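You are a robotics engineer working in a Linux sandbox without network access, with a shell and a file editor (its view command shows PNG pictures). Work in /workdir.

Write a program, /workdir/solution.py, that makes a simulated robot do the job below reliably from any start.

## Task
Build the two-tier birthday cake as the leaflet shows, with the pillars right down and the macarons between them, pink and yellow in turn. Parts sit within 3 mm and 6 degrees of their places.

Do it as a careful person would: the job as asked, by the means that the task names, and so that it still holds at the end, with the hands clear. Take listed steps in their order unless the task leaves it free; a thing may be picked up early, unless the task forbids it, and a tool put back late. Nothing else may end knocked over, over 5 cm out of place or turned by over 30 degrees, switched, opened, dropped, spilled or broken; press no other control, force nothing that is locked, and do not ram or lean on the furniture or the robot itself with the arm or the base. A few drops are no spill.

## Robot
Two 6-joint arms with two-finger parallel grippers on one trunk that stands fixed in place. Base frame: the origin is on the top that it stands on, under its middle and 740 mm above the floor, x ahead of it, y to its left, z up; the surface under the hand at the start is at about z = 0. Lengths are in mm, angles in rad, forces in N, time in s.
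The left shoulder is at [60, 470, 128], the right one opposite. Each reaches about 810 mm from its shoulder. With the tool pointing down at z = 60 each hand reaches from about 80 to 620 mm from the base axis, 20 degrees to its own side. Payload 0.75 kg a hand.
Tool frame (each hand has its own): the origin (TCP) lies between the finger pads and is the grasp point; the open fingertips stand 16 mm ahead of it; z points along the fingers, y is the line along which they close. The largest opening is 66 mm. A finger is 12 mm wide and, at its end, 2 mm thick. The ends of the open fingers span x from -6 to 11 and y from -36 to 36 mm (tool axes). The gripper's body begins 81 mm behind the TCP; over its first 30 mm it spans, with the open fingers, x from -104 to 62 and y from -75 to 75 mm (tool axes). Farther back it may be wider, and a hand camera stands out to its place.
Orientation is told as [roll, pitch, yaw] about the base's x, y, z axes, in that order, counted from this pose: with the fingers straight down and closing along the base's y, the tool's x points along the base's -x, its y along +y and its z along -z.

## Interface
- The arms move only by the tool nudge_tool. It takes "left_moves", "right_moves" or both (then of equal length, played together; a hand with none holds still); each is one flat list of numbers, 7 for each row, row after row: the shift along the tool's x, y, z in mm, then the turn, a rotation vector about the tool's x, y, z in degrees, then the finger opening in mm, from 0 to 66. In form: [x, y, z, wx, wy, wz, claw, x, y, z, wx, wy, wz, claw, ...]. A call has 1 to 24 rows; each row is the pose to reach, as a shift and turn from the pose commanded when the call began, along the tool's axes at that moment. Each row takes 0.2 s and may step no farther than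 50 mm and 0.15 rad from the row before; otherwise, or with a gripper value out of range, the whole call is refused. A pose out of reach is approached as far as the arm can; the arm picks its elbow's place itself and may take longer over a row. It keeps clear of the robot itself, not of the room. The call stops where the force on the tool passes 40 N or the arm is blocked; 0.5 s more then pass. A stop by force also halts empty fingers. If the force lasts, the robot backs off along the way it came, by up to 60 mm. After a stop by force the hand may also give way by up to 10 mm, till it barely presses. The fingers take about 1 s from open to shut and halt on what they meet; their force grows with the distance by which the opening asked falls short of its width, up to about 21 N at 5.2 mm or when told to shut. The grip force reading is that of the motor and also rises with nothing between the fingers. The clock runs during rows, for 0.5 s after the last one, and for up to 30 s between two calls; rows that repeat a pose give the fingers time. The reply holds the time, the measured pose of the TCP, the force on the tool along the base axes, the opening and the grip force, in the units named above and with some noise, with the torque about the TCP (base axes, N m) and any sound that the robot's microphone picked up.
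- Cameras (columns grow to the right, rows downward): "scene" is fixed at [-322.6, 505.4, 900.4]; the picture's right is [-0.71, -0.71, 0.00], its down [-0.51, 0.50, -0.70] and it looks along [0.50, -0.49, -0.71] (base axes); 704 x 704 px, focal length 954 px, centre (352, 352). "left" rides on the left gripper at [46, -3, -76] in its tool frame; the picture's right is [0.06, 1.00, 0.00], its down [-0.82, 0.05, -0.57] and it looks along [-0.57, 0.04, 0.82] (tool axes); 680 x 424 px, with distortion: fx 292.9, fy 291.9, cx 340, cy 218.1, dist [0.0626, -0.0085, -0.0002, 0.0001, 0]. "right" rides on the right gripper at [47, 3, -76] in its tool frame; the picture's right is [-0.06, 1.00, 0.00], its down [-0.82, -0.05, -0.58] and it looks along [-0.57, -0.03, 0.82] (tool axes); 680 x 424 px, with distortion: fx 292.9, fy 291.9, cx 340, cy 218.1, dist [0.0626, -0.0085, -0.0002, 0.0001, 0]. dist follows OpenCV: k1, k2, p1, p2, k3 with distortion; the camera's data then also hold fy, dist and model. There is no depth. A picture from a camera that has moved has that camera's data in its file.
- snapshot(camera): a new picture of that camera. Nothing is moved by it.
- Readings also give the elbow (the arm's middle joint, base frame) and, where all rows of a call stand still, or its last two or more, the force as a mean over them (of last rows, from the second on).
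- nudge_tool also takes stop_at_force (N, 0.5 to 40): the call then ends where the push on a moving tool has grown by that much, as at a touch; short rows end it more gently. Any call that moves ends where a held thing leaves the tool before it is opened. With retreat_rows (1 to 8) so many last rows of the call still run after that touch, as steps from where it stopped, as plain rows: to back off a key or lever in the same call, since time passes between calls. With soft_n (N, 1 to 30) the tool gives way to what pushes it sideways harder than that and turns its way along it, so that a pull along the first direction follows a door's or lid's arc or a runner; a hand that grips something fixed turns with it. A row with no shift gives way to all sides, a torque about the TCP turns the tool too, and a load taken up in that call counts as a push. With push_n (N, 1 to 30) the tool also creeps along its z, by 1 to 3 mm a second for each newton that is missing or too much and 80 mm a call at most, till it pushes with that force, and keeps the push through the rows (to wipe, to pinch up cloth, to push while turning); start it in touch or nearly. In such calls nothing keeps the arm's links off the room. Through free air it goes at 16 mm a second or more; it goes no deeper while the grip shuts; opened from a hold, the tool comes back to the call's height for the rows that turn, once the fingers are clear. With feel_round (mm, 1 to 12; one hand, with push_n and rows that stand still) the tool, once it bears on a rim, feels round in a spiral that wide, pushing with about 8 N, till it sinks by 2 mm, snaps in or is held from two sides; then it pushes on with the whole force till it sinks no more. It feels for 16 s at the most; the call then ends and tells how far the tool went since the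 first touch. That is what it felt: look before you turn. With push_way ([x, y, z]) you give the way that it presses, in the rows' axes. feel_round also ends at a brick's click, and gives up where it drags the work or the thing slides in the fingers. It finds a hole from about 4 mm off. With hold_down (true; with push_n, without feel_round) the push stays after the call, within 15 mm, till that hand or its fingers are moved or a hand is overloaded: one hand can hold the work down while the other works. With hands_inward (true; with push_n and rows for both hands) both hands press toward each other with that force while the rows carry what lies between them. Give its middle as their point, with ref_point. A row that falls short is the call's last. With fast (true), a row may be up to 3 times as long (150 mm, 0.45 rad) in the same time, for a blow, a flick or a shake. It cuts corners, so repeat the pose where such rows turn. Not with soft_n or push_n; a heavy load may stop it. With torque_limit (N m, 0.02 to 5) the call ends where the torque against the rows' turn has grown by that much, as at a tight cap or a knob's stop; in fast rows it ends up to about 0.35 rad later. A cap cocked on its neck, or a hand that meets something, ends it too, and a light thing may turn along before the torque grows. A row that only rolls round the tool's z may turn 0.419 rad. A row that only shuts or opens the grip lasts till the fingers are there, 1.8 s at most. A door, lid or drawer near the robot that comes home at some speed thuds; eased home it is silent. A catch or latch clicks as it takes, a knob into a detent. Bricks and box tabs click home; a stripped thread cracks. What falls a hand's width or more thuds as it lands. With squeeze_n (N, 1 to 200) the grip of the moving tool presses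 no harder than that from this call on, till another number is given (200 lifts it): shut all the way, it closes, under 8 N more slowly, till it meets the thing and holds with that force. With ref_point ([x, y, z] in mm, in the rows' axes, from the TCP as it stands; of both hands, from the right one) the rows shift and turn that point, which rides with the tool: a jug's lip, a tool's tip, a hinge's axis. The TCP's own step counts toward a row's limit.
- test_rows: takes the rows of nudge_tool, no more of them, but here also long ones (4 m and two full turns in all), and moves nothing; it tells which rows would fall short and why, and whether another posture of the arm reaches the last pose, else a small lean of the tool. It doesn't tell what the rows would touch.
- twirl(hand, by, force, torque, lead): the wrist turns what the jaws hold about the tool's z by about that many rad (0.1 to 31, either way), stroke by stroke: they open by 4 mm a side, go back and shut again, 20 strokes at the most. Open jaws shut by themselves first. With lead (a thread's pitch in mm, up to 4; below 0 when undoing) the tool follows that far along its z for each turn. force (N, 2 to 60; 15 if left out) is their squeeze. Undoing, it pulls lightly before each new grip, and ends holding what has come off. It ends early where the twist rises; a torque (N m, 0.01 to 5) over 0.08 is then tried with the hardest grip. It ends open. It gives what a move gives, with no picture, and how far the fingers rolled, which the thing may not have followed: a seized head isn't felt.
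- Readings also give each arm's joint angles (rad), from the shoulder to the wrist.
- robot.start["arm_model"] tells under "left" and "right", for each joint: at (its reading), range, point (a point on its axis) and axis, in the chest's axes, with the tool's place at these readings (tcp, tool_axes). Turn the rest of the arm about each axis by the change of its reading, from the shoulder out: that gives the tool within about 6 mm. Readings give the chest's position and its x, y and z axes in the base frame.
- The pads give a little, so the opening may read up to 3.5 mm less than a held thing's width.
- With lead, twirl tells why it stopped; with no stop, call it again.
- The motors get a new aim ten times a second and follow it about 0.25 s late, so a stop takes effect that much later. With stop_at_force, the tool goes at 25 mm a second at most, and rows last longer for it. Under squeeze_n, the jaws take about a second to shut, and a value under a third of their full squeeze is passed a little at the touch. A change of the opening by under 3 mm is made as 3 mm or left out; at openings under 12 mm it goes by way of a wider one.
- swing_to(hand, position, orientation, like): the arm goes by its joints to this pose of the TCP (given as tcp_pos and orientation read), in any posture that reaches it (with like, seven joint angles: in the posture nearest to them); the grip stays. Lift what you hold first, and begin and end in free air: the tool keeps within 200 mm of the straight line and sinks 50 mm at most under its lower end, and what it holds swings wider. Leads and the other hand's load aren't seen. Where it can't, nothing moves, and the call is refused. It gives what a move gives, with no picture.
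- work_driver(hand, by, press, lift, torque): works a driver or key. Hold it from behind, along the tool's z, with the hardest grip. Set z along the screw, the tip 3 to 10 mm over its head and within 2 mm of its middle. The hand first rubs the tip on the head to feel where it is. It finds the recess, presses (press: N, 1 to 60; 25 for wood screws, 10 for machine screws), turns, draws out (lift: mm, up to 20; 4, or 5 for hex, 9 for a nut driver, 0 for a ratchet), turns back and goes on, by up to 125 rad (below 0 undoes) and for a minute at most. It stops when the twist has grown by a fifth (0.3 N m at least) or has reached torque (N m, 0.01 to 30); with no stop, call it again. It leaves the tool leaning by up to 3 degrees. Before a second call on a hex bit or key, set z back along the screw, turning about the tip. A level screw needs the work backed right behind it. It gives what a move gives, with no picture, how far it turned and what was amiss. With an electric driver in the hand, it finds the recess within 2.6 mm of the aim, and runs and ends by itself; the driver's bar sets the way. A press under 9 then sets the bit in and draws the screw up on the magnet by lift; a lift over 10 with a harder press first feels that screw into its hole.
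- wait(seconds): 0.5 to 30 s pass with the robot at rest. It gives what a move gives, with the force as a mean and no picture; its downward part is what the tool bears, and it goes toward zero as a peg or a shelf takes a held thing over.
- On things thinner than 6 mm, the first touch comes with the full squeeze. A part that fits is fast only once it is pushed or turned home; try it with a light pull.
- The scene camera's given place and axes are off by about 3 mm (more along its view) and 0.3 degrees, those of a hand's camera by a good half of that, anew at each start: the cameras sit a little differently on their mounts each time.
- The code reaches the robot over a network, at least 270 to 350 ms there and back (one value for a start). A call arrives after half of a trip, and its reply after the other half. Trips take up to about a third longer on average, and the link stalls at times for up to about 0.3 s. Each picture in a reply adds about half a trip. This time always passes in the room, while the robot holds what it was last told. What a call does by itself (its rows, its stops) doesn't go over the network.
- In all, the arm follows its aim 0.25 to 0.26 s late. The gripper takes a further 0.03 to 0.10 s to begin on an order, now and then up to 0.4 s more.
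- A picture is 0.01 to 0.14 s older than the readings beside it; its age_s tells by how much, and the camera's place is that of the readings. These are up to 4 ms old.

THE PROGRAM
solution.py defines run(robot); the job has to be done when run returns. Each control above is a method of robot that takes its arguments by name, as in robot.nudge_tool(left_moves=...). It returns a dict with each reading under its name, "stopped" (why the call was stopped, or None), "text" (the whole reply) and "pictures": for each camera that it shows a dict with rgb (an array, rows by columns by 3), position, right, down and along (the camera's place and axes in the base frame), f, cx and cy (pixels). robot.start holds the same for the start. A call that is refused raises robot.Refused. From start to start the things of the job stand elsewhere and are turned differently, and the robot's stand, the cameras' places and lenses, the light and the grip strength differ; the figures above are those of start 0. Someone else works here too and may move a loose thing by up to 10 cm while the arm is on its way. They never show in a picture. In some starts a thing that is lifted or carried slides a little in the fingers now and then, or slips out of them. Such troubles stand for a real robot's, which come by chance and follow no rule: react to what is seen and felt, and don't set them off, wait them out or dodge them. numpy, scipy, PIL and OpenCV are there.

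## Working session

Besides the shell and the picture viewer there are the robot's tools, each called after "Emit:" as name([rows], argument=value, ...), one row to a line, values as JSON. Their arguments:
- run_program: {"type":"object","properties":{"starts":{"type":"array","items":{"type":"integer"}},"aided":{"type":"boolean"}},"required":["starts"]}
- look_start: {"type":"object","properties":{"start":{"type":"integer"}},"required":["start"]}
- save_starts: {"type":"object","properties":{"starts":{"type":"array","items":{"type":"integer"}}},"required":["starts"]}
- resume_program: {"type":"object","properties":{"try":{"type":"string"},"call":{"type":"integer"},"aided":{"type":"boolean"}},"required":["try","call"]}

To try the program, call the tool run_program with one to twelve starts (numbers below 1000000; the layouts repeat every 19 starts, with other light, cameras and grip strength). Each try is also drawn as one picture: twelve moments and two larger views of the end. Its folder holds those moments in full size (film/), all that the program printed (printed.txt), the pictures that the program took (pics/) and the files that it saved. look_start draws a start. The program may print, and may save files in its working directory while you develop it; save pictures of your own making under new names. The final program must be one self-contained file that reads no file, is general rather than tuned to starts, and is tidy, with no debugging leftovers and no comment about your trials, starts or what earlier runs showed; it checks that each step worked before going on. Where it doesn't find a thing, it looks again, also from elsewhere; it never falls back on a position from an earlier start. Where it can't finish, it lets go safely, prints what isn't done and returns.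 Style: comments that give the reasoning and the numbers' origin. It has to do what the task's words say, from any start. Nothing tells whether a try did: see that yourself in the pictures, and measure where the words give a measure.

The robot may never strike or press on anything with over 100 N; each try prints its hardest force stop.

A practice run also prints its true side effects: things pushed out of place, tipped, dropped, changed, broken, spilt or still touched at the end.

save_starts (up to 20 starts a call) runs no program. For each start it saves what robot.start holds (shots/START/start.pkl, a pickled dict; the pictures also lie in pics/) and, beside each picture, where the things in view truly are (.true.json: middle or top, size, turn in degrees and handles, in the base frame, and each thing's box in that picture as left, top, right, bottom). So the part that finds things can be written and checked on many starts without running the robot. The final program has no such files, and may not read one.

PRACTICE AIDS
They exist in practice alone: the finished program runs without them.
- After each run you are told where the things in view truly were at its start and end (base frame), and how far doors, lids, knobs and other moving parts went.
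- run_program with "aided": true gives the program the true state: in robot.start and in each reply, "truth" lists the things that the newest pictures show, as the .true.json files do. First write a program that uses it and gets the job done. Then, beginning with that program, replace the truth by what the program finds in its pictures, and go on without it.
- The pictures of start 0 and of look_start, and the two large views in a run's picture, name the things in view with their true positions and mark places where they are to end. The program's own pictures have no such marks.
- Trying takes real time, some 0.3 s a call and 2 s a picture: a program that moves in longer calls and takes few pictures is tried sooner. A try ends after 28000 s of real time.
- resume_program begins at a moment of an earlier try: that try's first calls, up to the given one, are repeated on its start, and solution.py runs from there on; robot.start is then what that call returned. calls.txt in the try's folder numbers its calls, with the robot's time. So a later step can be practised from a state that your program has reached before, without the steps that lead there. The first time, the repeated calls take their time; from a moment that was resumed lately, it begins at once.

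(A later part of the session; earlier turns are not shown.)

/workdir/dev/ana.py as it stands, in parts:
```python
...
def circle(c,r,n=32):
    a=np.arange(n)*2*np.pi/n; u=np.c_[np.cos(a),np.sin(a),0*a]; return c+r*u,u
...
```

```bash
cd /workdir && cat > src/10_geo.py <<'E'
import itertools

import cv2
import numpy as np
from scipy.spatial.transform import Rotation

# ------------------------------------------------------------------------------------------------
# Geometry. A pose is a 4 x 4 matrix; lengths are in mm.
# ------------------------------------------------------------------------------------------------

UP = np.array([0.0, 0.0, 1.0])
FINGERS_DOWN = np.diag([-1.0, 1.0, -1.0])      # the tool's axes at the orientation [0, 0, 0]


def turn(vector):
    return cv2.Rodrigues(np.asarray(vector, float))[0]


def turn_of(matrix):
    return Rotation.from_matrix(matrix[:3, :3]).as_rotvec()


def pose(place=(0, 0, 0), axes=None):
    result = np.eye(4)
    result[:3, 3] = place
    if axes is not None:
        result[:3, :3] = axes
    return result


def inverse(frame):
    return pose(-frame[:3, :3].T @ frame[:3, 3], frame[:3, :3].T)


def apply(frame, points):
    return np.asarray(points, float) @ frame[:3, :3].T + frame[:3, 3]


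def shifted(frame, shift):
    return pose(frame[:3, 3] + shift, frame[:3, :3])


def small(six):
    """The pose of a shift (first three) and a rotation vector (last three)."""
    return pose(six[:3], turn(six[3:]))


def about_z(angle):
    return turn(UP * angle)


def heading(angle):
    return np.array([np.cos(angle), np.sin(angle), 0.0])


def bearing(vector):
    return np.arctan2(vector[1], vector[0])


def wrap(angle, period=2 * np.pi):
    return (angle + period / 2) % period - period / 2


def length(vector):
    return float(np.linalg.norm(vector))


def unit(vector):
    return np.asarray(vector, float) / max(length(vector), 1e-9)


def squared_up(axes):
    """The rotation nearest to axes that were given with few digits."""
    left, _, right = np.linalg.svd(np.asarray(axes, float))
    return left @ right


def between(start, end, part):
    swing = turn_of(end[:3, :3] @ start[:3, :3].T)
    return pose(start[:3, 3] + part * (end[:3, 3] - start[:3, 3]), turn(swing * part) @ start[:3, :3])


def tool_axes(yaw, lean=0.0):
    """Fingers down, closing across the heading `yaw`, their tips leaning toward it by `lean`."""
    return about_z(yaw) @ turn([0, -lean, 0]) @ FINGERS_DOWN


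class Unknown:
    """A few numbers to be estimated, with what is believed about them so far."""

    def __init__(self, value, spread):
        self.value = np.array(value, float)
        self.loosen(spread)

    def loosen(self, spread):
        self.cov = np.diag(np.broadcast_to(np.square(spread, dtype=float), self.value.shape))

    @property
    def spread(self):
        return np.sqrt(np.diag(self.cov))


E
cat > src/20_arm.py <<'E'
# ------------------------------------------------------------------------------------------------
# The arms
# ------------------------------------------------------------------------------------------------

JOINTS = [0, 1, 3, 4, 5, 6]       # of the seven angles in a reading, the third is no joint
WIDE_OPEN = 66.0

# A joint comes to rest short of its command by its friction, and beyond it by its sag (rad, the
# sag per unit of Arm.load). These are starting values; each arm learns the rest as it moves.
FRICTION = np.array([5.0, 12.0, 8.0, 3.0, 3.0, 5.0]) * 1e-3
SAG = np.array([0.0, 2.8, 3.3, 15.0, 5.0, 0.0]) * 1e-3
# A joint is left alone where its move would shift the fingers by under about a quarter of a mm.
DEAD_BAND = np.array([0.5, 0.6, 0.8, 1.5, 1.5, 4.0]) * 1e-3

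# How far an arm truly is from its readings: six joint offsets (rad, largest at the wrist), the
# give of shoulder, elbow and wrist under their load, and the seat of the camera (the given
# "good half" of 3 mm and 0.3 degrees).
CALIBRATION_SPREAD = np.r_[np.radians([0.5, 0.6, 0.8, 2.0, 2.0, 4.0]), 0.001, 0.002, 0.02,
                           1.5, 1.5, 2.0, np.radians([0.2, 0.2, 0.2])]


class Arm:
    """Kinematics of one arm, what it truly does, and what it was last told."""

    def __init__(self, side, start):
        model = start["arm_model"][side]
        chest = pose(start["chest position"], squared_up(np.transpose(start["chest axes"])))
        self.side = side
        self.points = apply(chest, np.array(model["point"])[JOINTS])
        self.axes = np.array([unit(chest[:3, :3] @ model["axis"][j]) for j in JOINTS])
        self.zero = np.array(model["at"])[JOINTS]
        self.limits = np.array(model["range"])[JOINTS]
        self.home = chest @ pose(model["tcp"], squared_up(np.transpose(model["tool_axes"])))
        self.shoulder = self.points[1]
        self.wrist = apply(inverse(self.home), self.points[4])
        self.stretch = length(self.points[2] - self.points[1]) + length(self.points[4] - self.points[2])
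        self.calibration = Unknown(np.zeros(15), CALIBRATION_SPREAD)
        self.opening = WIDE_OPEN
        self.way = np.zeros(6)                  # the way that each joint last moved
        self.learned = np.zeros((2, 6))         # what the friction model misses, down and up
        self.read(start)
        self.command = self.angles.copy()
        self.mounts = []
        self.note_mount(start["pictures"][side])

    def read(self, reply):
        side = self.side
        axes = Rotation.from_euler("xyz", reply[side + "_orientation"]).as_matrix() @ FINGERS_DOWN
        self.read_pose = pose(reply[side + "_tcp_pos"], axes)
        # The tool's pose has more digits than the joint angles, so these are taken from it.
        self.angles = self.solve(self.read_pose, np.array(reply[side + "_joint angles"])[JOINTS], self.as_read)
        self.force = np.array(reply[side + "_contact_force"])
        self.gap = reply[side + "_opening"]

    def note_mount(self, picture):
        """The camera's given place on the hand, as the median over the pictures so far."""
        mount = inverse(self.read_pose) @ given_pose(picture)
        self.mounts.append(np.r_[mount[:3, 3], turn_of(mount)])
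        self.mount = small(np.median(self.mounts, axis=0))

    def chain(self, angles):
        """The tool's pose, and a point and the axis of each joint."""
        axes, shift = np.eye(3), np.zeros(3)
        points, lines = np.empty((6, 3)), np.empty((6, 3))
        for j in range(6):
            points[j], lines[j] = axes @ self.points[j] + shift, axes @ self.axes[j]
            step = turn(lines[j] * (angles[j] - self.zero[j]))
            axes, shift = step @ axes, step @ (shift - points[j]) + points[j]
        return pose(shift, axes) @ self.home, points, lines

    def load(self, angles):
        """Gravity's torque on each joint, about in N m, from rough masses of arm and hand."""
        tool, points, lines = self.chain(angles)
        torque = np.zeros(6)
        for middle, mass, last in (((points[1] + points[2]) / 2, 0.8, 2), ((points[2] + points[4]) / 2, 0.7, 3),
                                   (apply(tool, [0, 0, -120]), 0.8, 6)):
            arms = middle - points[:last]
            torque[:last] += mass * (lines[:last, 1] * arms[:, 0] - lines[:last, 0] * arms[:, 1]) / 100
        return torque

    def as_read(self, angles):
        return self.chain(angles)

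    def truly(self, angles):
        value = self.calibration.value
        give = np.array([0, value[6], value[7], value[8], value[8], 0])
        return self.chain(angles + value[:6] + give * self.load(angles))

    @property
    def tool(self):
        """Where the tool truly is."""
        return self.truly(self.angles)[0]

    @property
    def camera(self):
        """The camera's true pose in the tool's frame."""
        return self.mount @ small(self.calibration.value[9:])

    def solve(self, goal, seed, model=None):
        """Joint angles near the seed that bring the tool to the goal, or as near as they can."""
        angles = np.array(seed, float)
        weight = np.array([1, 1, 1, 200, 200, 200.0])
        for _ in range(30):
            tool, points, lines = (model or self.truly)(angles)
            miss = np.r_[goal[:3, 3] - tool[:3, 3], turn_of(goal[:3, :3] @ tool[:3, :3].T)] * weight
            if length(miss) < 0.02:
                break
            slope = np.vstack([np.cross(lines, tool[:3, 3] - points).T, lines.T]) * weight[:, None]
            step = np.linalg.solve(slope.T @ slope + np.eye(6), slope.T @ miss)
            angles = np.clip(angles + step * min(1, 0.4 / np.abs(step).max()), *self.limits.T)
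        return angles

    def posture(self, goal, spare=20.0):
        """The joint angles of the usual elbow-up posture at the goal, or None if it is a strain."""
        wrist = apply(goal, self.wrist) - self.shoulder
        if length(wrist) > self.stretch - spare or length(wrist[:2]) < 70:
            return None
        seed = np.array([0, 0.2, 1.3, 0, 1.5, 0])
        seed[0] = self.zero[0] + self.axes[0][2] * wrap(bearing(wrist) - bearing(self.points[4] - self.shoulder))
        tool, _, lines = self.chain(seed)
        roll = wrap(bearing(goal[:3, 1]) - bearing(tool[:3, 1]))
        seed[5] = wrap(roll * np.sign(lines[5][2]))
        angles = self.solve(goal, seed)
        return angles if self.at_ease(angles) and length(self.truly(angles)[0][:3, 3] - goal[:3, 3]) < 0.5 else None

    def at_ease(self, angles):
        """Clear of the joints' ends, and of the straight wrist, where two of them spin wildly."""
        inside = (angles > self.limits[:, 0] + 0.1) & (angles < self.limits[:, 1] - 0.1)
        return bool(inside.all()) and angles[4] > 0.3 and abs(angles[3]) < 1.9

    def lead(self, angles, way):
        """How far the command has to be ahead of these angles for a joint that moves this way."""
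        learned = np.where(way > 0, self.learned[1], np.where(way < 0, self.learned[0], self.learned.mean(0)))
        return FRICTION * way - SAG * self.load(angles) + learned

    def commands(self, poses):
        """The joint commands under which the true tool goes through these poses."""
        aim, way, wanted = self.angles.copy(), self.way.copy(), self.angles
        # A joint that goes on the same way keeps the lead that it has now: if it stuck short of
        # its last aim, it is thereby pushed harder.
        rest = np.clip(self.command - aim - self.lead(aim, way), -0.6 * FRICTION, 0.6 * FRICTION + 0.004)
        rest = np.where(way < 0, np.clip(self.command - aim - self.lead(aim, way), -0.6 * FRICTION - 0.004,
                                         0.6 * FRICTION), rest)
        result, moved = [], np.zeros(6, bool)
        for goal in poses:
            wanted = self.solve(goal, wanted)
            step = wanted - aim
            moves = np.abs(step) > DEAD_BAND
            rest = np.where(moves & (np.sign(step) != way), 0.0, rest * np.exp(-np.abs(step) / 0.2))
            way, aim, moved = np.where(moves, np.sign(step), way), np.where(moves, wanted, aim), moved | moves
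            result.append(aim + self.lead(aim, way) + rest)
        return result, way

    def learn(self, before):
        """After a free move: note how much lead the joints that did move have turned out to need."""
        miss = self.command - self.angles - self.lead(self.angles, self.way)
        for j in np.flatnonzero(np.abs(self.angles - before) > 0.006):
            self.learned[int(self.way[j] > 0), j] += 0.3 * np.clip(miss[j], -FRICTION[j], FRICTION[j])


def given_pose(picture):
    return pose(picture["position"], squared_up(np.transpose([picture["right"], picture["down"], picture["along"]])))


def sampled(corners, step):
    """Poses along the corners, at most `step` mm (or its worth in turn) apart, easing in and out."""
    legs = [max(length(b[:3, 3] - a[:3, 3]), 280 * length(turn_of(inverse(a) @ b)), 1e-3)
            for a, b in zip(corners, corners[1:])]
    marks = np.r_[0, np.cumsum(legs)]
    count = int(np.ceil(marks[-1] / step))
    speeds = np.r_[0.5, np.ones(count - 1), 0.6, 0.25] if count > 1 else np.ones(1 + (marks[-1] > 5))
    poses = []
    for way in np.cumsum(speeds) / speeds.sum() * marks[-1]:
        leg = min(np.searchsorted(marks, way, side="right") - 1, len(legs) - 1)
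        poses.append(between(corners[leg], corners[leg + 1], (way - marks[leg]) / legs[leg]))
    return poses


class Body:
    """Both arms: turns true poses into rows, and pictures into views."""

    def __init__(self, robot):
        self.robot = robot
        self.left, self.right = self.arms = Arm("left", robot.start), Arm("right", robot.start)
        self.gains = {}

    def other(self, arm):
        return self.right if arm is self.left else self.left

    def take(self, reply):
        for arm in self.arms:
            arm.read(reply)
        return reply

    def anchor(self, arm):
        """Rows count from the commanded pose, which no reading tells; a swing to the spot sets it."""
        arm.way = np.zeros(6)
        arm.command = arm.angles + arm.lead(arm.angles, arm.way)
        goal = arm.chain(arm.command)[0]
        orientation = Rotation.from_matrix(goal[:3, :3] @ FINGERS_DOWN).as_euler("xyz")
        self.take(self.robot.swing_to(hand=arm.side, position=goal[:3, 3].tolist(), orientation=orientation.tolist(),
                                      like=np.insert(arm.angles, 2, 0.0).tolist()))

    def play(self, plans, **options):
        """Sends lists of joint commands, one list an arm. Returns the last reply."""
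        count = max(len(plan) for plan in plans.values())
        steps = [{arm: plan[min(k, len(plan) - 1)] for arm, plan in plans.items()} for k in range(count)]
        rows, last = [], {arm: arm.command for arm in plans}
        for step in steps:
            # A row may step 50 mm and 0.15 rad at most.
            jumps = [inverse(arm.chain(last[arm])[0]) @ arm.chain(step[arm])[0] for arm in plans]
            parts = int(max(max(length(jump[:3, 3]) / 46, length(turn_of(jump)) / 0.138) for jump in jumps)) + 1
            rows += [{arm: last[arm] + (step[arm] - last[arm]) * (k + 1) / parts for arm in plans} for k in range(parts)]
            last = step
        for batch in np.array_split(rows, -(-len(rows) // 24)):
            moves = {}
            for arm in plans:
                back = inverse(arm.chain(arm.command)[0])
                shifts = [back @ arm.chain(row[arm])[0] for row in batch]
                moves[arm.side + "_moves"] = [float(v) for shift in shifts
                                              for v in (*shift[:3, 3], *np.degrees(turn_of(shift)), arm.opening)]
            reply = self.take(self.robot.nudge_tool(**moves, **options))
            for arm in plans:
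                arm.command = batch[-1][arm]
            if reply["stopped"]:
                for arm in plans:
                    arm.command = arm.angles + arm.lead(arm.angles, 0 * arm.way)
                break
        return reply

    def move(self, paths, step=32.0, **options):
        """Takes each arm's true tool through its list of poses."""
        plans, before = {}, {arm: arm.angles for arm in paths}
        for arm, corners in paths.items():
            plans[arm], arm.way = arm.commands(sampled([arm.tool] + list(corners), step))
        reply = self.play(plans, **options)
        if not reply["stopped"]:
            for arm in paths:
                arm.learn(before[arm])
        return reply

    def settle(self, arm, goal, point=(0, 0, 0), sideways=0.8, upright=2.0, tries=5):
        """Corrects until a point of the tool is this near to its place. Returns what is left."""
        for attempt in range(tries + 1):
            miss = apply(goal, point) - apply(arm.tool, point)
            if attempt == tries or (length(miss[:2]) <= sideways and abs(miss[2]) <= upright):
                return miss
            self.move({arm: [goal]}, step=12.0)

    def grip(self, arm, opening, squeeze=200, rows=1):
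        arm.opening = opening
        return self.play({arm: [arm.command] * rows}, squeeze_n=squeeze)

    def look(self, arm):
        picture = self.robot.snapshot(camera=arm.side)["pictures"][arm.side]
        arm.note_mount(picture)
        return View(picture, self.gains.get(arm.side, 1.0), arm)


E
cat > src/30_vision.py <<'E'
# ------------------------------------------------------------------------------------------------
# Seeing: a thing's outline is drawn into the pictures where it is believed to be, the true edges
# are sought across it, and the beliefs are corrected until both agree.
# ------------------------------------------------------------------------------------------------

# What a calibrated arm's pose may still be off by in one picture (mm, rad).
VIEW_SPREAD = np.r_[0.4, 0.4, 0.4, np.radians([0.12, 0.12, 0.12])]


class View:
    """A picture, with the means to go between its pixels and the base frame."""

    def __init__(self, picture, gain, arm=None):
        self.arm = arm
        self.raw = picture["rgb"]
        self.height, self.width = self.raw.shape[:2]
        self.lens = np.array([[picture["f"], 0, picture["cx"] - 0.5],
                              [0, picture.get("fy", picture["f"]), picture["cy"] - 0.5], [0, 0, 1]])
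        self.distortion = np.array(picture.get("dist", np.zeros(5)), float)
        self.given = given_pose(picture)
        self.error = Unknown(np.zeros(6), VIEW_SPREAD)
        self.blocked = np.zeros(self.raw.shape[:2], np.uint8)
        if arm:
            self.angles = arm.solve(self.given @ inverse(arm.mount), arm.angles, arm.as_read)
            self.gap = arm.gap
            self.cached = (None, None)
        self.balance(gain)

    def balance(self, gain):
        self.rgb = cv2.GaussianBlur(self.raw.astype(np.float32), (0, 0), 0.6) * np.float32(gain)

    @property
    def tool(self):
        key = self.arm.calibration.value.tobytes()
        if self.cached[0] != key:
            self.cached = (key, self.arm.truly(self.angles)[0])
        return self.cached[1] @ small(self.error.value)

    @property
    def camera(self):
        return self.tool @ self.arm.camera if self.arm else self.given @ small(self.error.value)

    def pixels(self, local):
        """Pixels of points in the camera's frame; NaN far outside of its field."""
        flat = local[..., :2] / np.maximum(local[..., 2:], 1e-3)
        square = np.sum(flat ** 2, axis=-1, keepdims=True)
        flat = flat * np.where(square < 4, 1 + self.distortion[0] * square + self.distortion[1] * square ** 2, np.nan)
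        return flat * self.lens.diagonal()[:2] + self.lens[:2, 2]

    def project(self, points):
        return self.pixels(apply(inverse(self.camera), points))

    def on_level(self, pixels, height):
        """Where the rays of these pixels meet the level at this height."""
        flat = cv2.undistortPoints(np.array(pixels, float).reshape(-1, 1, 2), self.lens, self.distortion)[:, 0]
        camera = self.camera
        rays = np.c_[flat, np.ones(len(flat))] @ camera[:3, :3].T
        return camera[:3, 3] + rays * ((height - camera[2, 3]) / np.minimum(rays[:, 2], -1e-3))[:, None]

    def shows(self, pixels, margin=3):
        """Which pixels lie in the picture and not behind the hand's own fingers."""
        pixels = np.nan_to_num(pixels, nan=-99)
        x, y = pixels[..., 0], pixels[..., 1]
        inside = (x >= margin) & (y >= margin) & (x < self.width - 1 - margin) & (y < self.height - 1 - margin)
        rows, columns = np.clip(y, 0, self.height - 1).astype(int), np.clip(x, 0, self.width - 1).astype(int)
        return inside & (self.blocked[rows, columns] == 0)

    def sample(self, pixels, image=None):
        image = self.rgb if image is None else image
        flat = np.nan_to_num(pixels, nan=-99).astype(np.float32).reshape(-1, 2)
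        padded = np.resize(flat, (-(-len(flat) // 512), 512, 2))
        values = cv2.remap(image, padded, None, cv2.INTER_LINEAR, borderMode=cv2.BORDER_REPLICATE)
        return values.reshape(-1, *image.shape[2:])[:len(flat)].reshape(*pixels.shape[:-1], *image.shape[2:])


def ramp(value, low, high):
    return np.clip((value - low) / (high - low), 0, 1)


def likeness(kind, rgb):
    """From 0 to 1: how much colours look like a kind of thing, the work top being grey at 128."""
    red, green, blue = (rgb[..., k] + 6 for k in range(3))
    if kind == "blue":
        return ramp(blue / red, 1.25, 1.7)
    if kind == "sponge":          # the inside of a hole, from tan at its rim to black
        return np.maximum(ramp(red / blue, 1.05, 1.25), ramp(-green, -60, -40) * ramp(-blue / red, -1.3, -1.1))
    if kind == "white":
        return ramp(green, 110, 150) * ramp(-np.abs(np.log(red / blue)), -0.35, -0.22)
    if kind == "red":
        return ramp(red / green, 1.9, 2.6) * ramp(red, 50, 80)
    if kind == "pink":
        return ramp(red / green, 1.2, 1.42) * ramp(blue / green, 0.85, 1.0) * ramp(green, 45, 70)
    if kind == "yellow":
        return ramp(green / blue, 1.4, 1.9) * ramp(-red / green, -1.65, -1.45) * ramp(green, 45, 80)
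    if kind == "gold":
        return ramp(green / blue, 1.25, 1.6) * ramp(red / green, 1.0, 1.1)
    if kind == "wood":
        return ramp(red / blue, 1.25, 1.5) * ramp(-red / green, -1.7, -1.5) * ramp(-green / blue, -2.1, -1.8)
    return ramp(-rgb.max(axis=-1), -85, -60)      # the robot's black


def edge_likeness(kind, inner, outer):
    """How much the colours on both sides of an edge look like the border of this kind of thing."""
    if kind == "sponge":
        glaze = np.maximum(ramp(outer[..., 2] / (outer[..., 0] + 6), 1.0, 1.2), ramp(outer[..., 1], 130, 170))
        return likeness(kind, inner) * glaze * ramp(outer[..., 2], 45, 65)
    if kind == "white":
        step = ramp(inner[..., 1] / (outer[..., 1] + 6), 1.03, 1.15)
        return likeness(kind, inner) * np.maximum(step, 1 - likeness(kind, outer))
    return likeness(kind, inner) * (1 - 0.9 * likeness(kind, outer))


def ring(radius, height, count=32, middle=(0, 0)):
    angles = np.arange(count) * 2 * np.pi / count
    return np.c_[middle[0] + radius * np.cos(angles), middle[1] + radius * np.sin(angles), np.full(count, height)]


def turned(profile, count=32, middle=(0, 0)):
    """The corners of a convex round body with these (height, radius) pairs."""
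    return np.vstack([ring(radius, height, count, middle) for height, radius in profile])


class Thing:
    """Convex pieces, each (kind, corners), and a pose: a rough one and an estimated correction.

    A thing in a hand has its pose in that hand's frame.
    """

    def __init__(self, pieces, rough, spread, holder=None):
        self.pieces = pieces
        self.put(rough, spread, holder)

    def put(self, rough, spread, holder=None):
        self.rough, self.holder = rough, holder
        self.error = Unknown(np.zeros(6), np.maximum(spread, 1e-6))

    @property
    def local(self):
        return self.rough @ small(self.error.value)

    def frame(self, views=()):
        if self.holder is None:
            return self.local
        return next((view.tool for view in views if view.arm is self.holder), self.holder.tool) @ self.local

    @property
    def place(self):
        return self.frame()[:3, 3]


def outline(view, pieces, frame, spacing=3.5):
    """Points on the pieces' silhouette: where on the thing, their outward normals, their pieces."""
    to_camera = inverse(view.camera) @ frame
    hulls = []
    for number, (kind, corners) in enumerate(pieces):
        local = apply(to_camera, corners)
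        if local[:, 2].min() > 8:
            # The hull is taken without the lens's distortion, where straight edges are straight.
            flat = (local[:, :2] / local[:, 2:] * view.lens[0, 0]).astype(np.float32)
            order = cv2.convexHull(flat, returnPoints=False)[:, 0]
            hulls.append((number, kind, corners[order], flat[order], local[order, 2]))
    found = []
    for number, kind, corners, flat, depths in hulls:
        sides = np.roll(flat, -1, axis=0) - flat
        marks = np.r_[0, np.cumsum(np.linalg.norm(sides, axis=1))]
        count = int(np.clip(marks[-1] / spacing, 16, 160))
        ways = (np.arange(count) + 0.5) * marks[-1] / count
        side = np.searchsorted(marks, ways) - 1
        after = (side + 1) % len(flat)
        part = (ways - marks[side]) / (marks[side + 1] - marks[side])
        spots = flat[side] + sides[side] * part[:, None]
        part = part * depths[side] / (part * depths[side] + (1 - part) * depths[after])
        points = corners[side] + (corners[after] - corners[side]) * part[:, None]
        normals = np.c_[sides[side, 1], -sides[side, 0]] / np.linalg.norm(sides[side], axis=1)[:, None]
        free = np.ones(count, bool)
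        for other, other_kind, _, border, _ in hulls:
            if other != number and other_kind == kind:
                edges = np.roll(border, -1, axis=0) - border
                offsets = (spots + 1.5 * normals)[:, None] - border
                free &= ~(offsets[..., 0] * edges[:, 1] - offsets[..., 1] * edges[:, 0] < 0).all(axis=1)
        # The normals in the picture proper follow from a small step along the silhouette.
        local = apply(to_camera, points)
        along = view.pixels(local + np.c_[-normals[:, 1], normals[:, 0], np.zeros(count)] * 0.01) - view.pixels(local)
        normals = np.c_[along[:, 1], -along[:, 0]] / np.linalg.norm(along, axis=1)[:, None]
        free &= view.shows(view.pixels(local))
        found.append((points[free], normals[free], np.full(free.sum(), number)))
    if not found:
        return np.zeros((0, 3)), np.zeros((0, 2)), np.zeros(0, int)
    return tuple(np.concatenate(column) for column in zip(*found))


def seek_edges(view, pixels, normals, kinds, reach):
    """The best edge within `reach` pixels along each normal, and whether there is one."""
    ways = np.arange(-reach - 3, reach + 3.01, 0.5)
    spots = pixels[:, None] + normals[:, None] * ways[:, None]
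    colours, seen = view.sample(spots), view.shows(spots, 0)
    # The slope is taken over 2 px; the colours of both sides 2 px from the edge, past the blur.
    slope = np.linalg.norm(colours[:, 8:-4] - colours[:, 4:-8], axis=2)
    score = np.zeros_like(slope)
    for kind in set(kinds):
        rows = kinds == kind
        score[rows] = edge_likeness(kind, colours[rows, 2:-10], colours[rows, 10:-2])
    score *= np.sqrt(ramp(slope, 8, 70)) * seen[:, 2:-10] * seen[:, 10:-2] * (1 - 0.4 * (ways[6:-6] / reach) ** 2)
    score[:, 1:-1] *= (slope[:, 1:-1] >= slope[:, :-2]) & (slope[:, 1:-1] >= slope[:, 2:])
    best = 1 + score[:, 1:-1].argmax(axis=1)
    rows = np.arange(len(best))
    before, peak, after = slope[rows, best - 1], slope[rows, best], slope[rows, best + 1]
    way = ways[6:-6][best] + 0.25 * np.clip((before - after) / np.minimum(before - 2 * peak + after, -1e-6), -1, 1)
    return pixels + normals * way[:, None], score[rows, best] > 0.2


def fit(views, things, reaches=(8, 5, 3, 2), also=(), fixed=()):
    """Corrects the things' poses, the views' own errors and `also` by what the views show.

    Returns, for each thing and view, how many outline points of each piece were in sight and how
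    many of these lie on an edge of their kind.
    """
    unknowns = [view.error for view in views] + [thing.error for thing in things if thing not in fixed] + list(also)
    slots, size = {}, 0
    for unknown in unknowns:
        slots[unknown] = np.arange(size, size + len(unknown.value))
        size += len(unknown.value)
    prior = np.concatenate([unknown.value for unknown in unknowns])
    scale = np.concatenate([unknown.spread for unknown in unknowns])
    belief = np.zeros((size, size))
    for unknown, slot in slots.items():
        belief[np.ix_(slot, slot)] = np.linalg.inv(unknown.cov / np.outer(scale[slot], scale[slot]))
    tally = {}
    for reach in reaches:
        matches = []
        for view, thing in itertools.product(views, things):
            frame = thing.frame(views)
            points, normals, numbers = outline(view, thing.pieces, frame)
            count = len(thing.pieces)
            tally[thing, view] = np.bincount(numbers, minlength=count), np.zeros(count, int)
            if len(points):
                kinds = np.array([thing.pieces[number][0] for number in numbers])
                edges, good = seek_edges(view, view.project(apply(frame, points)), normals, kinds, reach)
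                if good.sum() >= 5:
                    matches.append((view, thing, points[good], normals[good], edges[good], numbers[good]))
        for _ in range(2):
            normal = belief.copy()
            pull = belief @ ((prior - np.concatenate([unknown.value for unknown in unknowns])) / scale)
            for view, thing, points, normals, edges, numbers in matches:
                def misses():
                    spots = view.project(apply(thing.frame(views), points))
                    return np.nan_to_num(np.sum((spots - edges) * normals, axis=1))

                involved = [view] + [other for other in views if other.arm and other.arm is thing.holder]
                used = {v.error for v in involved} | {v.arm.calibration for v in involved if v.arm} | {thing.error}
                miss, columns, slopes = misses(), [], []
                for unknown in (u for u in unknowns if u in used):
                    for k, column in enumerate(slots[unknown]):
                        if scale[column] > 1e-5:
                            unknown.value[k] += 0.01 * scale[column]
                            slopes.append((misses() - miss) / 0.01)
                            unknown.value[k] -= 0.01 * scale[column]
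                            columns.append(column)
                # Neighbouring edge points err alike, so each counts as if it were good to 1 px only.
                weight = 1 / (1 + (miss / max(0.7, reach / 3)) ** 2)
                slopes = np.array(slopes)
                normal[np.ix_(columns, columns)] += (slopes * weight) @ slopes.T
                pull[columns] -= slopes @ (weight * miss)
                tally[thing, view][1][:] = np.bincount(numbers[np.abs(miss) < 1.3], minlength=len(thing.pieces))
            step = np.linalg.solve(normal, pull) * scale
            for unknown, slot in slots.items():
                unknown.value += step[slot]
    cov = np.linalg.inv(normal) * np.outer(scale, scale)
    for unknown, slot in slots.items():
        unknown.cov = cov[np.ix_(slot, slot)]
    return tally


E
cat > dev/dv.py <<'E'
"""dev helpers: load src modules, draw overlays"""
import sys,os,glob,pickle,json
import numpy as np, cv2
np.set_printoptions(suppress=True,linewidth=200,precision=2)
for f in sorted(glob.glob('/workdir/src/[0-7]*.py')): exec(compile(open(f).read(),f,'exec'))
def overlay(view,things,views=None,sc=2,box=None):
    im=cv2.resize(np.clip(view.rgb,0,255).astype(np.uint8),None,fx=sc,fy=sc,interpolation=cv2.INTER_CUBIC)[...,::-1].copy()
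    for t in things:
        fr=t.frame(views or [view]); pts,nr,num=outline(view,t.pieces,fr)
        if not len(pts): continue
        px=view.project(apply(fr,pts)); e,g=seek_edges(view,px,nr,np.array([t.pieces[n][0] for n in num]),2)
        for p,q,ok in zip(px,e,g):
            cv2.circle(im,tuple(int(v) for v in np.round((p+.5)*sc-.5)),1,(0,255,0) if ok and np.linalg.norm(p-q)<1.3 else (0,0,255),-1)
    if view.blocked.any():
        cs,_=cv2.findContours(cv2.resize(view.blocked,None,fx=sc,fy=sc,interpolation=cv2.INTER_NEAREST),cv2.RETR_LIST,cv2.CHAIN_APPROX_SIMPLE); cv2.drawContours(im,cs,-1,(255,255,0),1)
    if box: im=im[int(box[1]*sc):int(box[3]*sc),int(box[0]*sc):int(box[2]*sc)]
    return im
def sheet(ims,cols,out):
    H=max(i.shape[0] for i in ims);W=max(i.shape[1] for i in ims)
    rows=-(-len(ims)//cols); M=np.zeros((H*rows,W*cols,3),np.uint8)
    for k,i in enumerate(ims): M[k//cols*H:k//cols*H+i.shape[0],k%cols*W:k%cols*W+i.shape[1]]=i
    cv2.imwrite(out,M)
def measure(views,make,x0,sig,things,iters=6,also=(),reach=2):
    """fit shape numbers x (make(x) sets things' pieces) by alternating with pose fits: coordinate search on edge misses"""
    from scipy.optimize import least_squares
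    x=np.array(x0,float)
    for it in range(iters):
        make(x); M=[]
        for v in views:
            for t in things:
                fr=t.frame([v]); pts,nr,num=outline(v,t.pieces,fr)
                if len(pts)<5: continue
                e,g=seek_edges(v,v.project(apply(fr,pts)),nr,np.array([t.pieces[n][0] for n in num]),reach)
                # each point follows its two nearest corners (segment) 
                W=[]
                for p,n in zip(pts[g],num[g]):
                    C=t.pieces[n][1]; D=C-p; d=np.linalg.norm(D,axis=1)+1e-9; U=D/d[:,None]; G=U@U.T; G=G+1e-6*(d[:,None]+d[None]); a,b=np.unravel_index(G.argmin(),G.shape); W.append((n,a,b,d[a]/(d[a]+d[b])))
                if W: M.append((v,t,W,nr[g],e[g]))
        us=[v.error for v in views]+[t.error for t in things]; 
        u0=[u.value.copy() for u in us]
        def res(y):
            make(y[:len(x)]); out=[(y[:len(x)]-x0)/sig]
            for k,u in enumerate(us):
                u.value=y[len(x)+6*k:len(x)+6*k+6].copy(); out.append(u.value/(VIEW_SPREAD*1.5 if k<len(views) else things[k-len(views)].sp))
            for v,t,W,nr,e in M:
                off=np.r_[0,np.cumsum([len(p[1]) for p in t.pieces])]; C=np.vstack([p[1] for p in t.pieces]); W=np.array(W); n=W[:,0].astype(int)
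                P=C[off[n]+W[:,1].astype(int)]*(1-W[:,3:])+C[off[n]+W[:,2].astype(int)]*W[:,3:]
                out.append(np.nan_to_num(((v.project(apply(t.frame([v]),P))-e)*nr).sum(1))/0.5)
            return np.concatenate(out)
        y0=np.r_[x,np.concatenate(u0)]
        r=least_squares(res,y0,loss='cauchy',x_scale=np.r_[sig,np.tile(VIEW_SPREAD,len(us))],max_nfev=4); res(r.x); x=r.x[:len(x)]
        print(it,x,'rms %.2f'%(0.5*np.std(r.fun)),len(r.fun))
    return x
E
cat > dev/a8.py <<'E'
from dv import *
L=pickle.load(open('/workdir/runs/004_start3/log.pkl','rb')); S=L[0]
class Rb: start=S
B=Body(Rb); V=[];VS=[]
for o in L[1:]:
    if o['tag'] in('go','swing'): B.take(o)
    if o['tag'] in('big','small'):
        arm=B.left if o['cam']=='left' else B.right; p=o['pictures'][o['cam']]; arm.note_mount(p)
        (V if o['tag']=='big' else VS).append(View(p,128/np.array([125,115,93.] if arm is B.left else [130,123,105.]),arm))
def bigp(x): return [('blue',turned([(x[3],x[0]),(70-x[1],x[0]),(70-x[1]*.29,x[0]-x[1]*.29),(70,x[0]-x[1])],72))]+[('sponge',ring(x[4],70,24,x[2]*heading(np.pi/4+k*np.pi/2))) for k in range(4)]
x0=[95,4,56,7.4,7.4]
big=Thing(bigp(x0),pose([328,19,0],about_z(np.radians(-87))),[.5,.5,0,0,0,.005]); big.sp=np.array([.5,.5,1e-3,1e-6,1e-6,.005])
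import time;t=time.time()
W=V[::2]
ta=fit(W,[big],(24,12,8,5,3,2),also=[a.calibration for a in B.arms]); print(time.time()-t)
for a in B.arms: print(np.degrees(a.calibration.value[:6]),a.calibration.value[6:9]*1e3,a.calibration.value[9:12],np.degrees(a.calibration.value[12:]),'\n',np.degrees(a.calibration.spread[:6]),a.calibration.spread[6:9]*1e3,a.calibration.spread[9:12])
print(big.error.value)
for v in V[1::2]:
    ta=fit([v],[big],(5,3,2),fixed=[big]); print(v.error.value[:3],np.degrees(v.error.value[3:]),*ta[big,v])
def mk(x): big.pieces=bigp(x)
measure(W[::2],mk,x0,np.array([2,2,1,2,.5]),[big],3)
sheet([overlay(v,[big],sc=1.5,box=(130,0,550,260)) for v in (W[0],W[1],W[5],W[15])],2,'/workdir/v/a.png')
pickle.dump((B.arms,VS),open('/workdir/v/s3.pkl','wb'))
E
cd dev; python3 a8.py
```

```text
1.7875025272369385
[ 0.03 -0.19 -0.45 -0.51  0.84  2.52] [-0.15 -0.22  9.13] [-0.17 -1.37 -2.  ] [-0.12 -0.39 -0.28] 
 [0.06 0.18 0.38 0.06 0.1  0.24] [0.28 1.62 4.03] [0.41 0.42 0.5 ]
[ 0.24 -0.3  -0.25 -0.1   0.06 -2.06] [ 0.27 -0.75  7.98] [-0.86  0.23 -0.24] [-0.45  0.05  0.04] 
 [0.05 0.2  0.38 0.05 0.1  0.24] [0.34 1.65 4.09] [0.35 0.43 0.48]
[-0.33  0.66  0.    0.    0.    0.  ]
[-0.44  0.   -0.03] [-0.03 -0.05 -0.03] [105  16  19  27  18] [91 15 15 26  2]
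[-0.43 -0.4  -0.36] [0.01 0.11 0.02] [97 16 16 22 22] [73 11 15 16 22]
[-0.14  0.1  -0.24] [-0.01 -0.04 -0.01] [121  16  16  16  16] [89 12 15 15 16]
[ 0.07 -0.04  0.23] [ 0.03 -0.04  0.03] [120  16  19  22  16] [95 16 18 19 16]
[ 0.13  0.48 -0.11] [-0.09 -0.02  0.03] [100  24  18  22  13] [80 22 14 14  6]
[-0.33 -0.17  0.13] [0.07 0.05 0.02] [104  16  18  29  22] [84 16 14 26 20]
[-0.18  0.13 -0.02] [-0.03 -0.02  0.04] [118  16  16  23  19] [97 15 15 21 19]
[ 0.14  0.25 -0.35] [-0.04 -0.01 -0.02] [116  16  16  16  17] [101  13  16  15  17]
[-0.13  0.   -0.19] [-0.06 -0.07 -0.  ] [110  16  17  22  16] [99 15 16 21 16]
[0.17 0.03 0.27] [ 0.04  0.09 -0.02] [150  16  17  18  16] [106  16  17  16  16]
[-0.18 -0.29 -0.28] [ 0.11 -0.02 -0.01] [116  16  16  16  16] [86 11 16 16 15]
[0.2  0.29 0.12] [-0.08  0.07 -0.03] [160  16  16  16  16] [154  15  16  12  16]
[-0.15  0.19 -0.24] [-0.08 -0.09 -0.03] [121  16  16  17  17] [107  15  15  16  17]
[-0.19 -0.07 -0.08] [-0.03 -0.04 -0.02] [109  18  16  19  24] [92 18 13 15 18]
[-0.23 -0.21  0.11] [-0.06 -0.05 -0.07] [108  17  20  23  19] [89 16 15 14 18]
[ 0.25 -0.27 -0.44] [0.05 0.01 0.04] [160  16  16  16  16] [77 16 16 16 16]
[ 0.34  0.15 -0.41] [-0.02  0.09  0.  ] [132  16  16  16  17] [81 15 16 16 17]
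[0.02 0.02 0.12] [ 0.12  0.08 -0.04] [81 16 16 30 28] [68 15 16 28 20]
[0.1  0.08 0.07] [-0.02  0.03 -0.03] [160  16  16  16  17] [116  15  16  16  17]
[-0.24  0.2   0.4 ] [-0.03 -0.06 -0.06] [127  19  16  16  22] [110  17  16  14  21]
[-0.06  0.33  0.22] [-0.03 -0.04 -0.05] [119  18  16  18  23] [103  14  12  18  21]
[-0.1   0.16 -0.15] [0.01 0.08 0.01] [92 18 16 18 28] [68  1 16 18 22]
[-0.15  0.25  0.24] [-0.08 -0.07 -0.06] [110  21  16  16  23] [95 19 14 14 22]
[-0.11 -0.08 -0.2 ] [ 0.02 -0.04  0.05] [95 17 16 16 20] [82 15 14 14 20]
[-0.28  0.26  0.45] [-0.02 -0.03 -0.08] [116  23  16  18  28] [91  6 12 15 28]
[ 0.03  0.23 -0.07] [-0.02  0.02 -0.01] [160  16  16  16  16] [141  16  15  15  16]
0 [95.39  5.61 56.17 12.17  7.45] rms 0.44 2244
1 [95.61  6.29 56.49  9.55  7.58] rms 0.41 2274
2 [95.63  6.35 56.51 12.74  7.6 ] rms 0.38 2280
```

View /workdir/v/a.png

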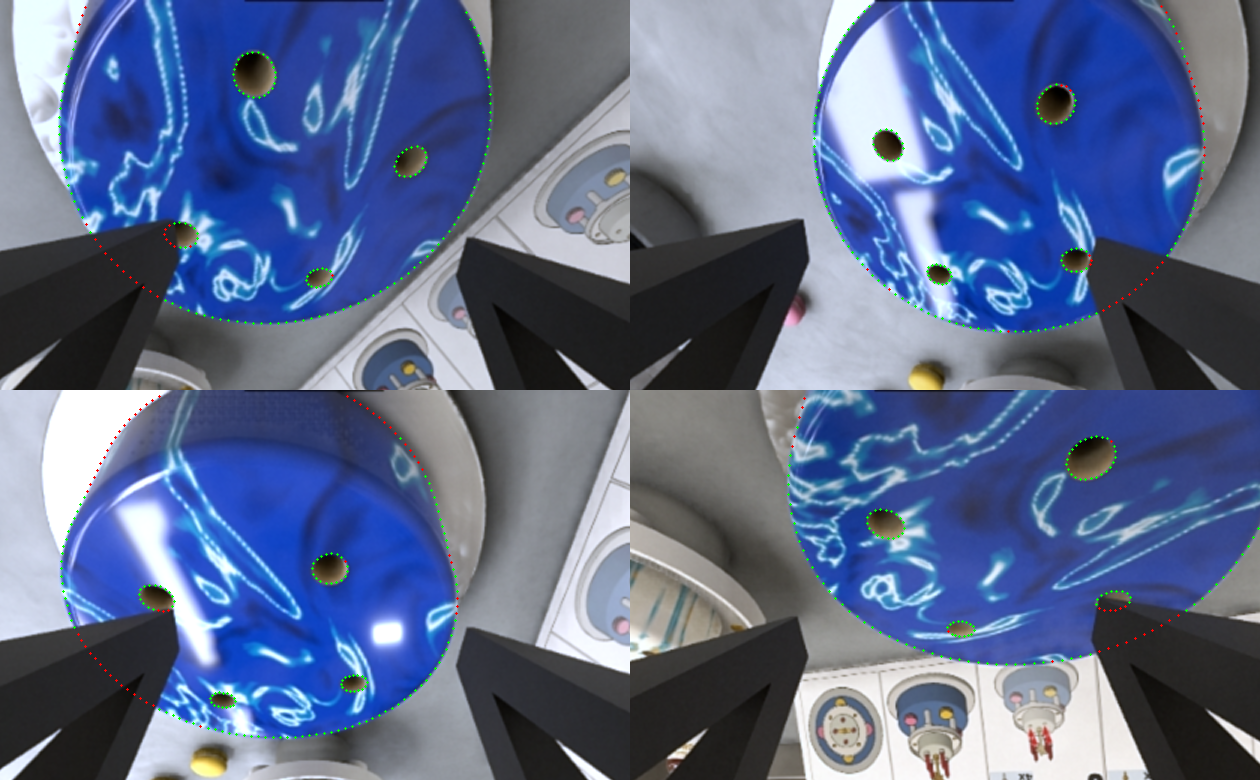

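```bash
cd /workdir && ls -la . src dev runs && wc -l src/*.py
```

```text
.:
total 84
drwxr-xr-x  9 agent agent  4096 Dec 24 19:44 .
drwxr-xr-x 22 root  root   4096 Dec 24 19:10 ..
drwxr-xr-x  2 agent agent  4096 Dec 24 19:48 dev
drwxr-xr-x  2 agent agent  4096 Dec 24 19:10 pics
drwxr-xr-x  8 agent agent  4096 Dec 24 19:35 runs
drwxr-xr-x 21 agent agent  4096 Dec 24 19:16 shots
-rw-r--r--  1 agent agent  4543 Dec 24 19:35 solution.py
drwxr-xr-x  2 agent agent  4096 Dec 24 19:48 src
drwxr-xr-x  3 agent agent  4096 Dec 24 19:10 start0
-rw-r--r--  1 agent agent  1084 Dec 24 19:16 tab.py
drwxr-xr-x  2 agent agent  4096 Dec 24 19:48 v
-rw-r--r--  1 agent agent 30009 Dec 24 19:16 v_list.txt

dev:
total 72
drwxr-xr-x 2 agent agent 4096 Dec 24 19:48 .
drwxr-xr-x 9 agent agent 4096 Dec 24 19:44 ..
-rw-r--r-- 1 agent agent 2738 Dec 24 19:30 a1.py
-rw-r--r-- 1 agent agent  920 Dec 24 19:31 a2.py
-rw-r--r-- 1 agent agent 1905 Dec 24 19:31 a3.py
-rw-r--r-- 1 agent agent  832 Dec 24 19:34 a4.py
-rw-r--r-- 1 agent agent  989 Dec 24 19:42 a5.py
-rw-r--r-- 1 agent agent 1379 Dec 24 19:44 a6.py
-rw-r--r-- 1 agent agent 1175 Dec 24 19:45 a7.py
-rw-r--r-- 1 agent agent 1558 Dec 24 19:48 a8.py
-rw-r--r-- 1 agent agent 2802 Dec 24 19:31 ana.py
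-rw-r--r-- 1 agent agent  634 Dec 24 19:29 crop.py
-rw-r--r-- 1 agent agent 3418 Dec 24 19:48 dv.py
-rw-r--r-- 1 agent agent 1659 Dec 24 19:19 e1.py
-rw-r--r-- 1 agent agent 1553 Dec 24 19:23 e2.py
-rw-r--r-- 1 agent agent 2100 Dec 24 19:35 e3.py
-rw-r--r-- 1 agent agent  594 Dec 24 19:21 mont.py
-rw-r--r-- 1 agent agent 2443 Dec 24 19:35 xlib.py

runs:
total 32
drwxr-xr-x 8 agent agent 4096 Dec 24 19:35 .
drwxr-xr-x 9 agent agent 4096 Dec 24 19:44 ..
drwxr-xr-x 3 agent agent 4096 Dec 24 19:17 002_start18
drwxr-xr-x 4 agent agent 4096 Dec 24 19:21 003_start18
drwxr-xr-x 4 agent agent 4096 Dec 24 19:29 004_start3
drwxr-xr-x 4 agent agent 4096 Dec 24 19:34 005_start3
drwxr-xr-x 4 agent agent 4096 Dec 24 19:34 005_start5
drwxr-xr-x 4 agent agent 4096 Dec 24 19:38 006_start3

src:
total 44
drwxr-xr-x 2 agent agent  4096 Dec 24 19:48 .
drwxr-xr-x 9 agent agent  4096 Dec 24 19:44 ..
-rw-r--r-- 1 agent agent  2611 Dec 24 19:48 10_geo.py
-rw-r--r-- 1 agent agent 13340 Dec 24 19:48 20_arm.py
-rw-r--r-- 1 agent agent 14171 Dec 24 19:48 30_vision.py
  102 src/10_geo.py
  259 src/20_arm.py
  273 src/30_vision.py
  634 total
```

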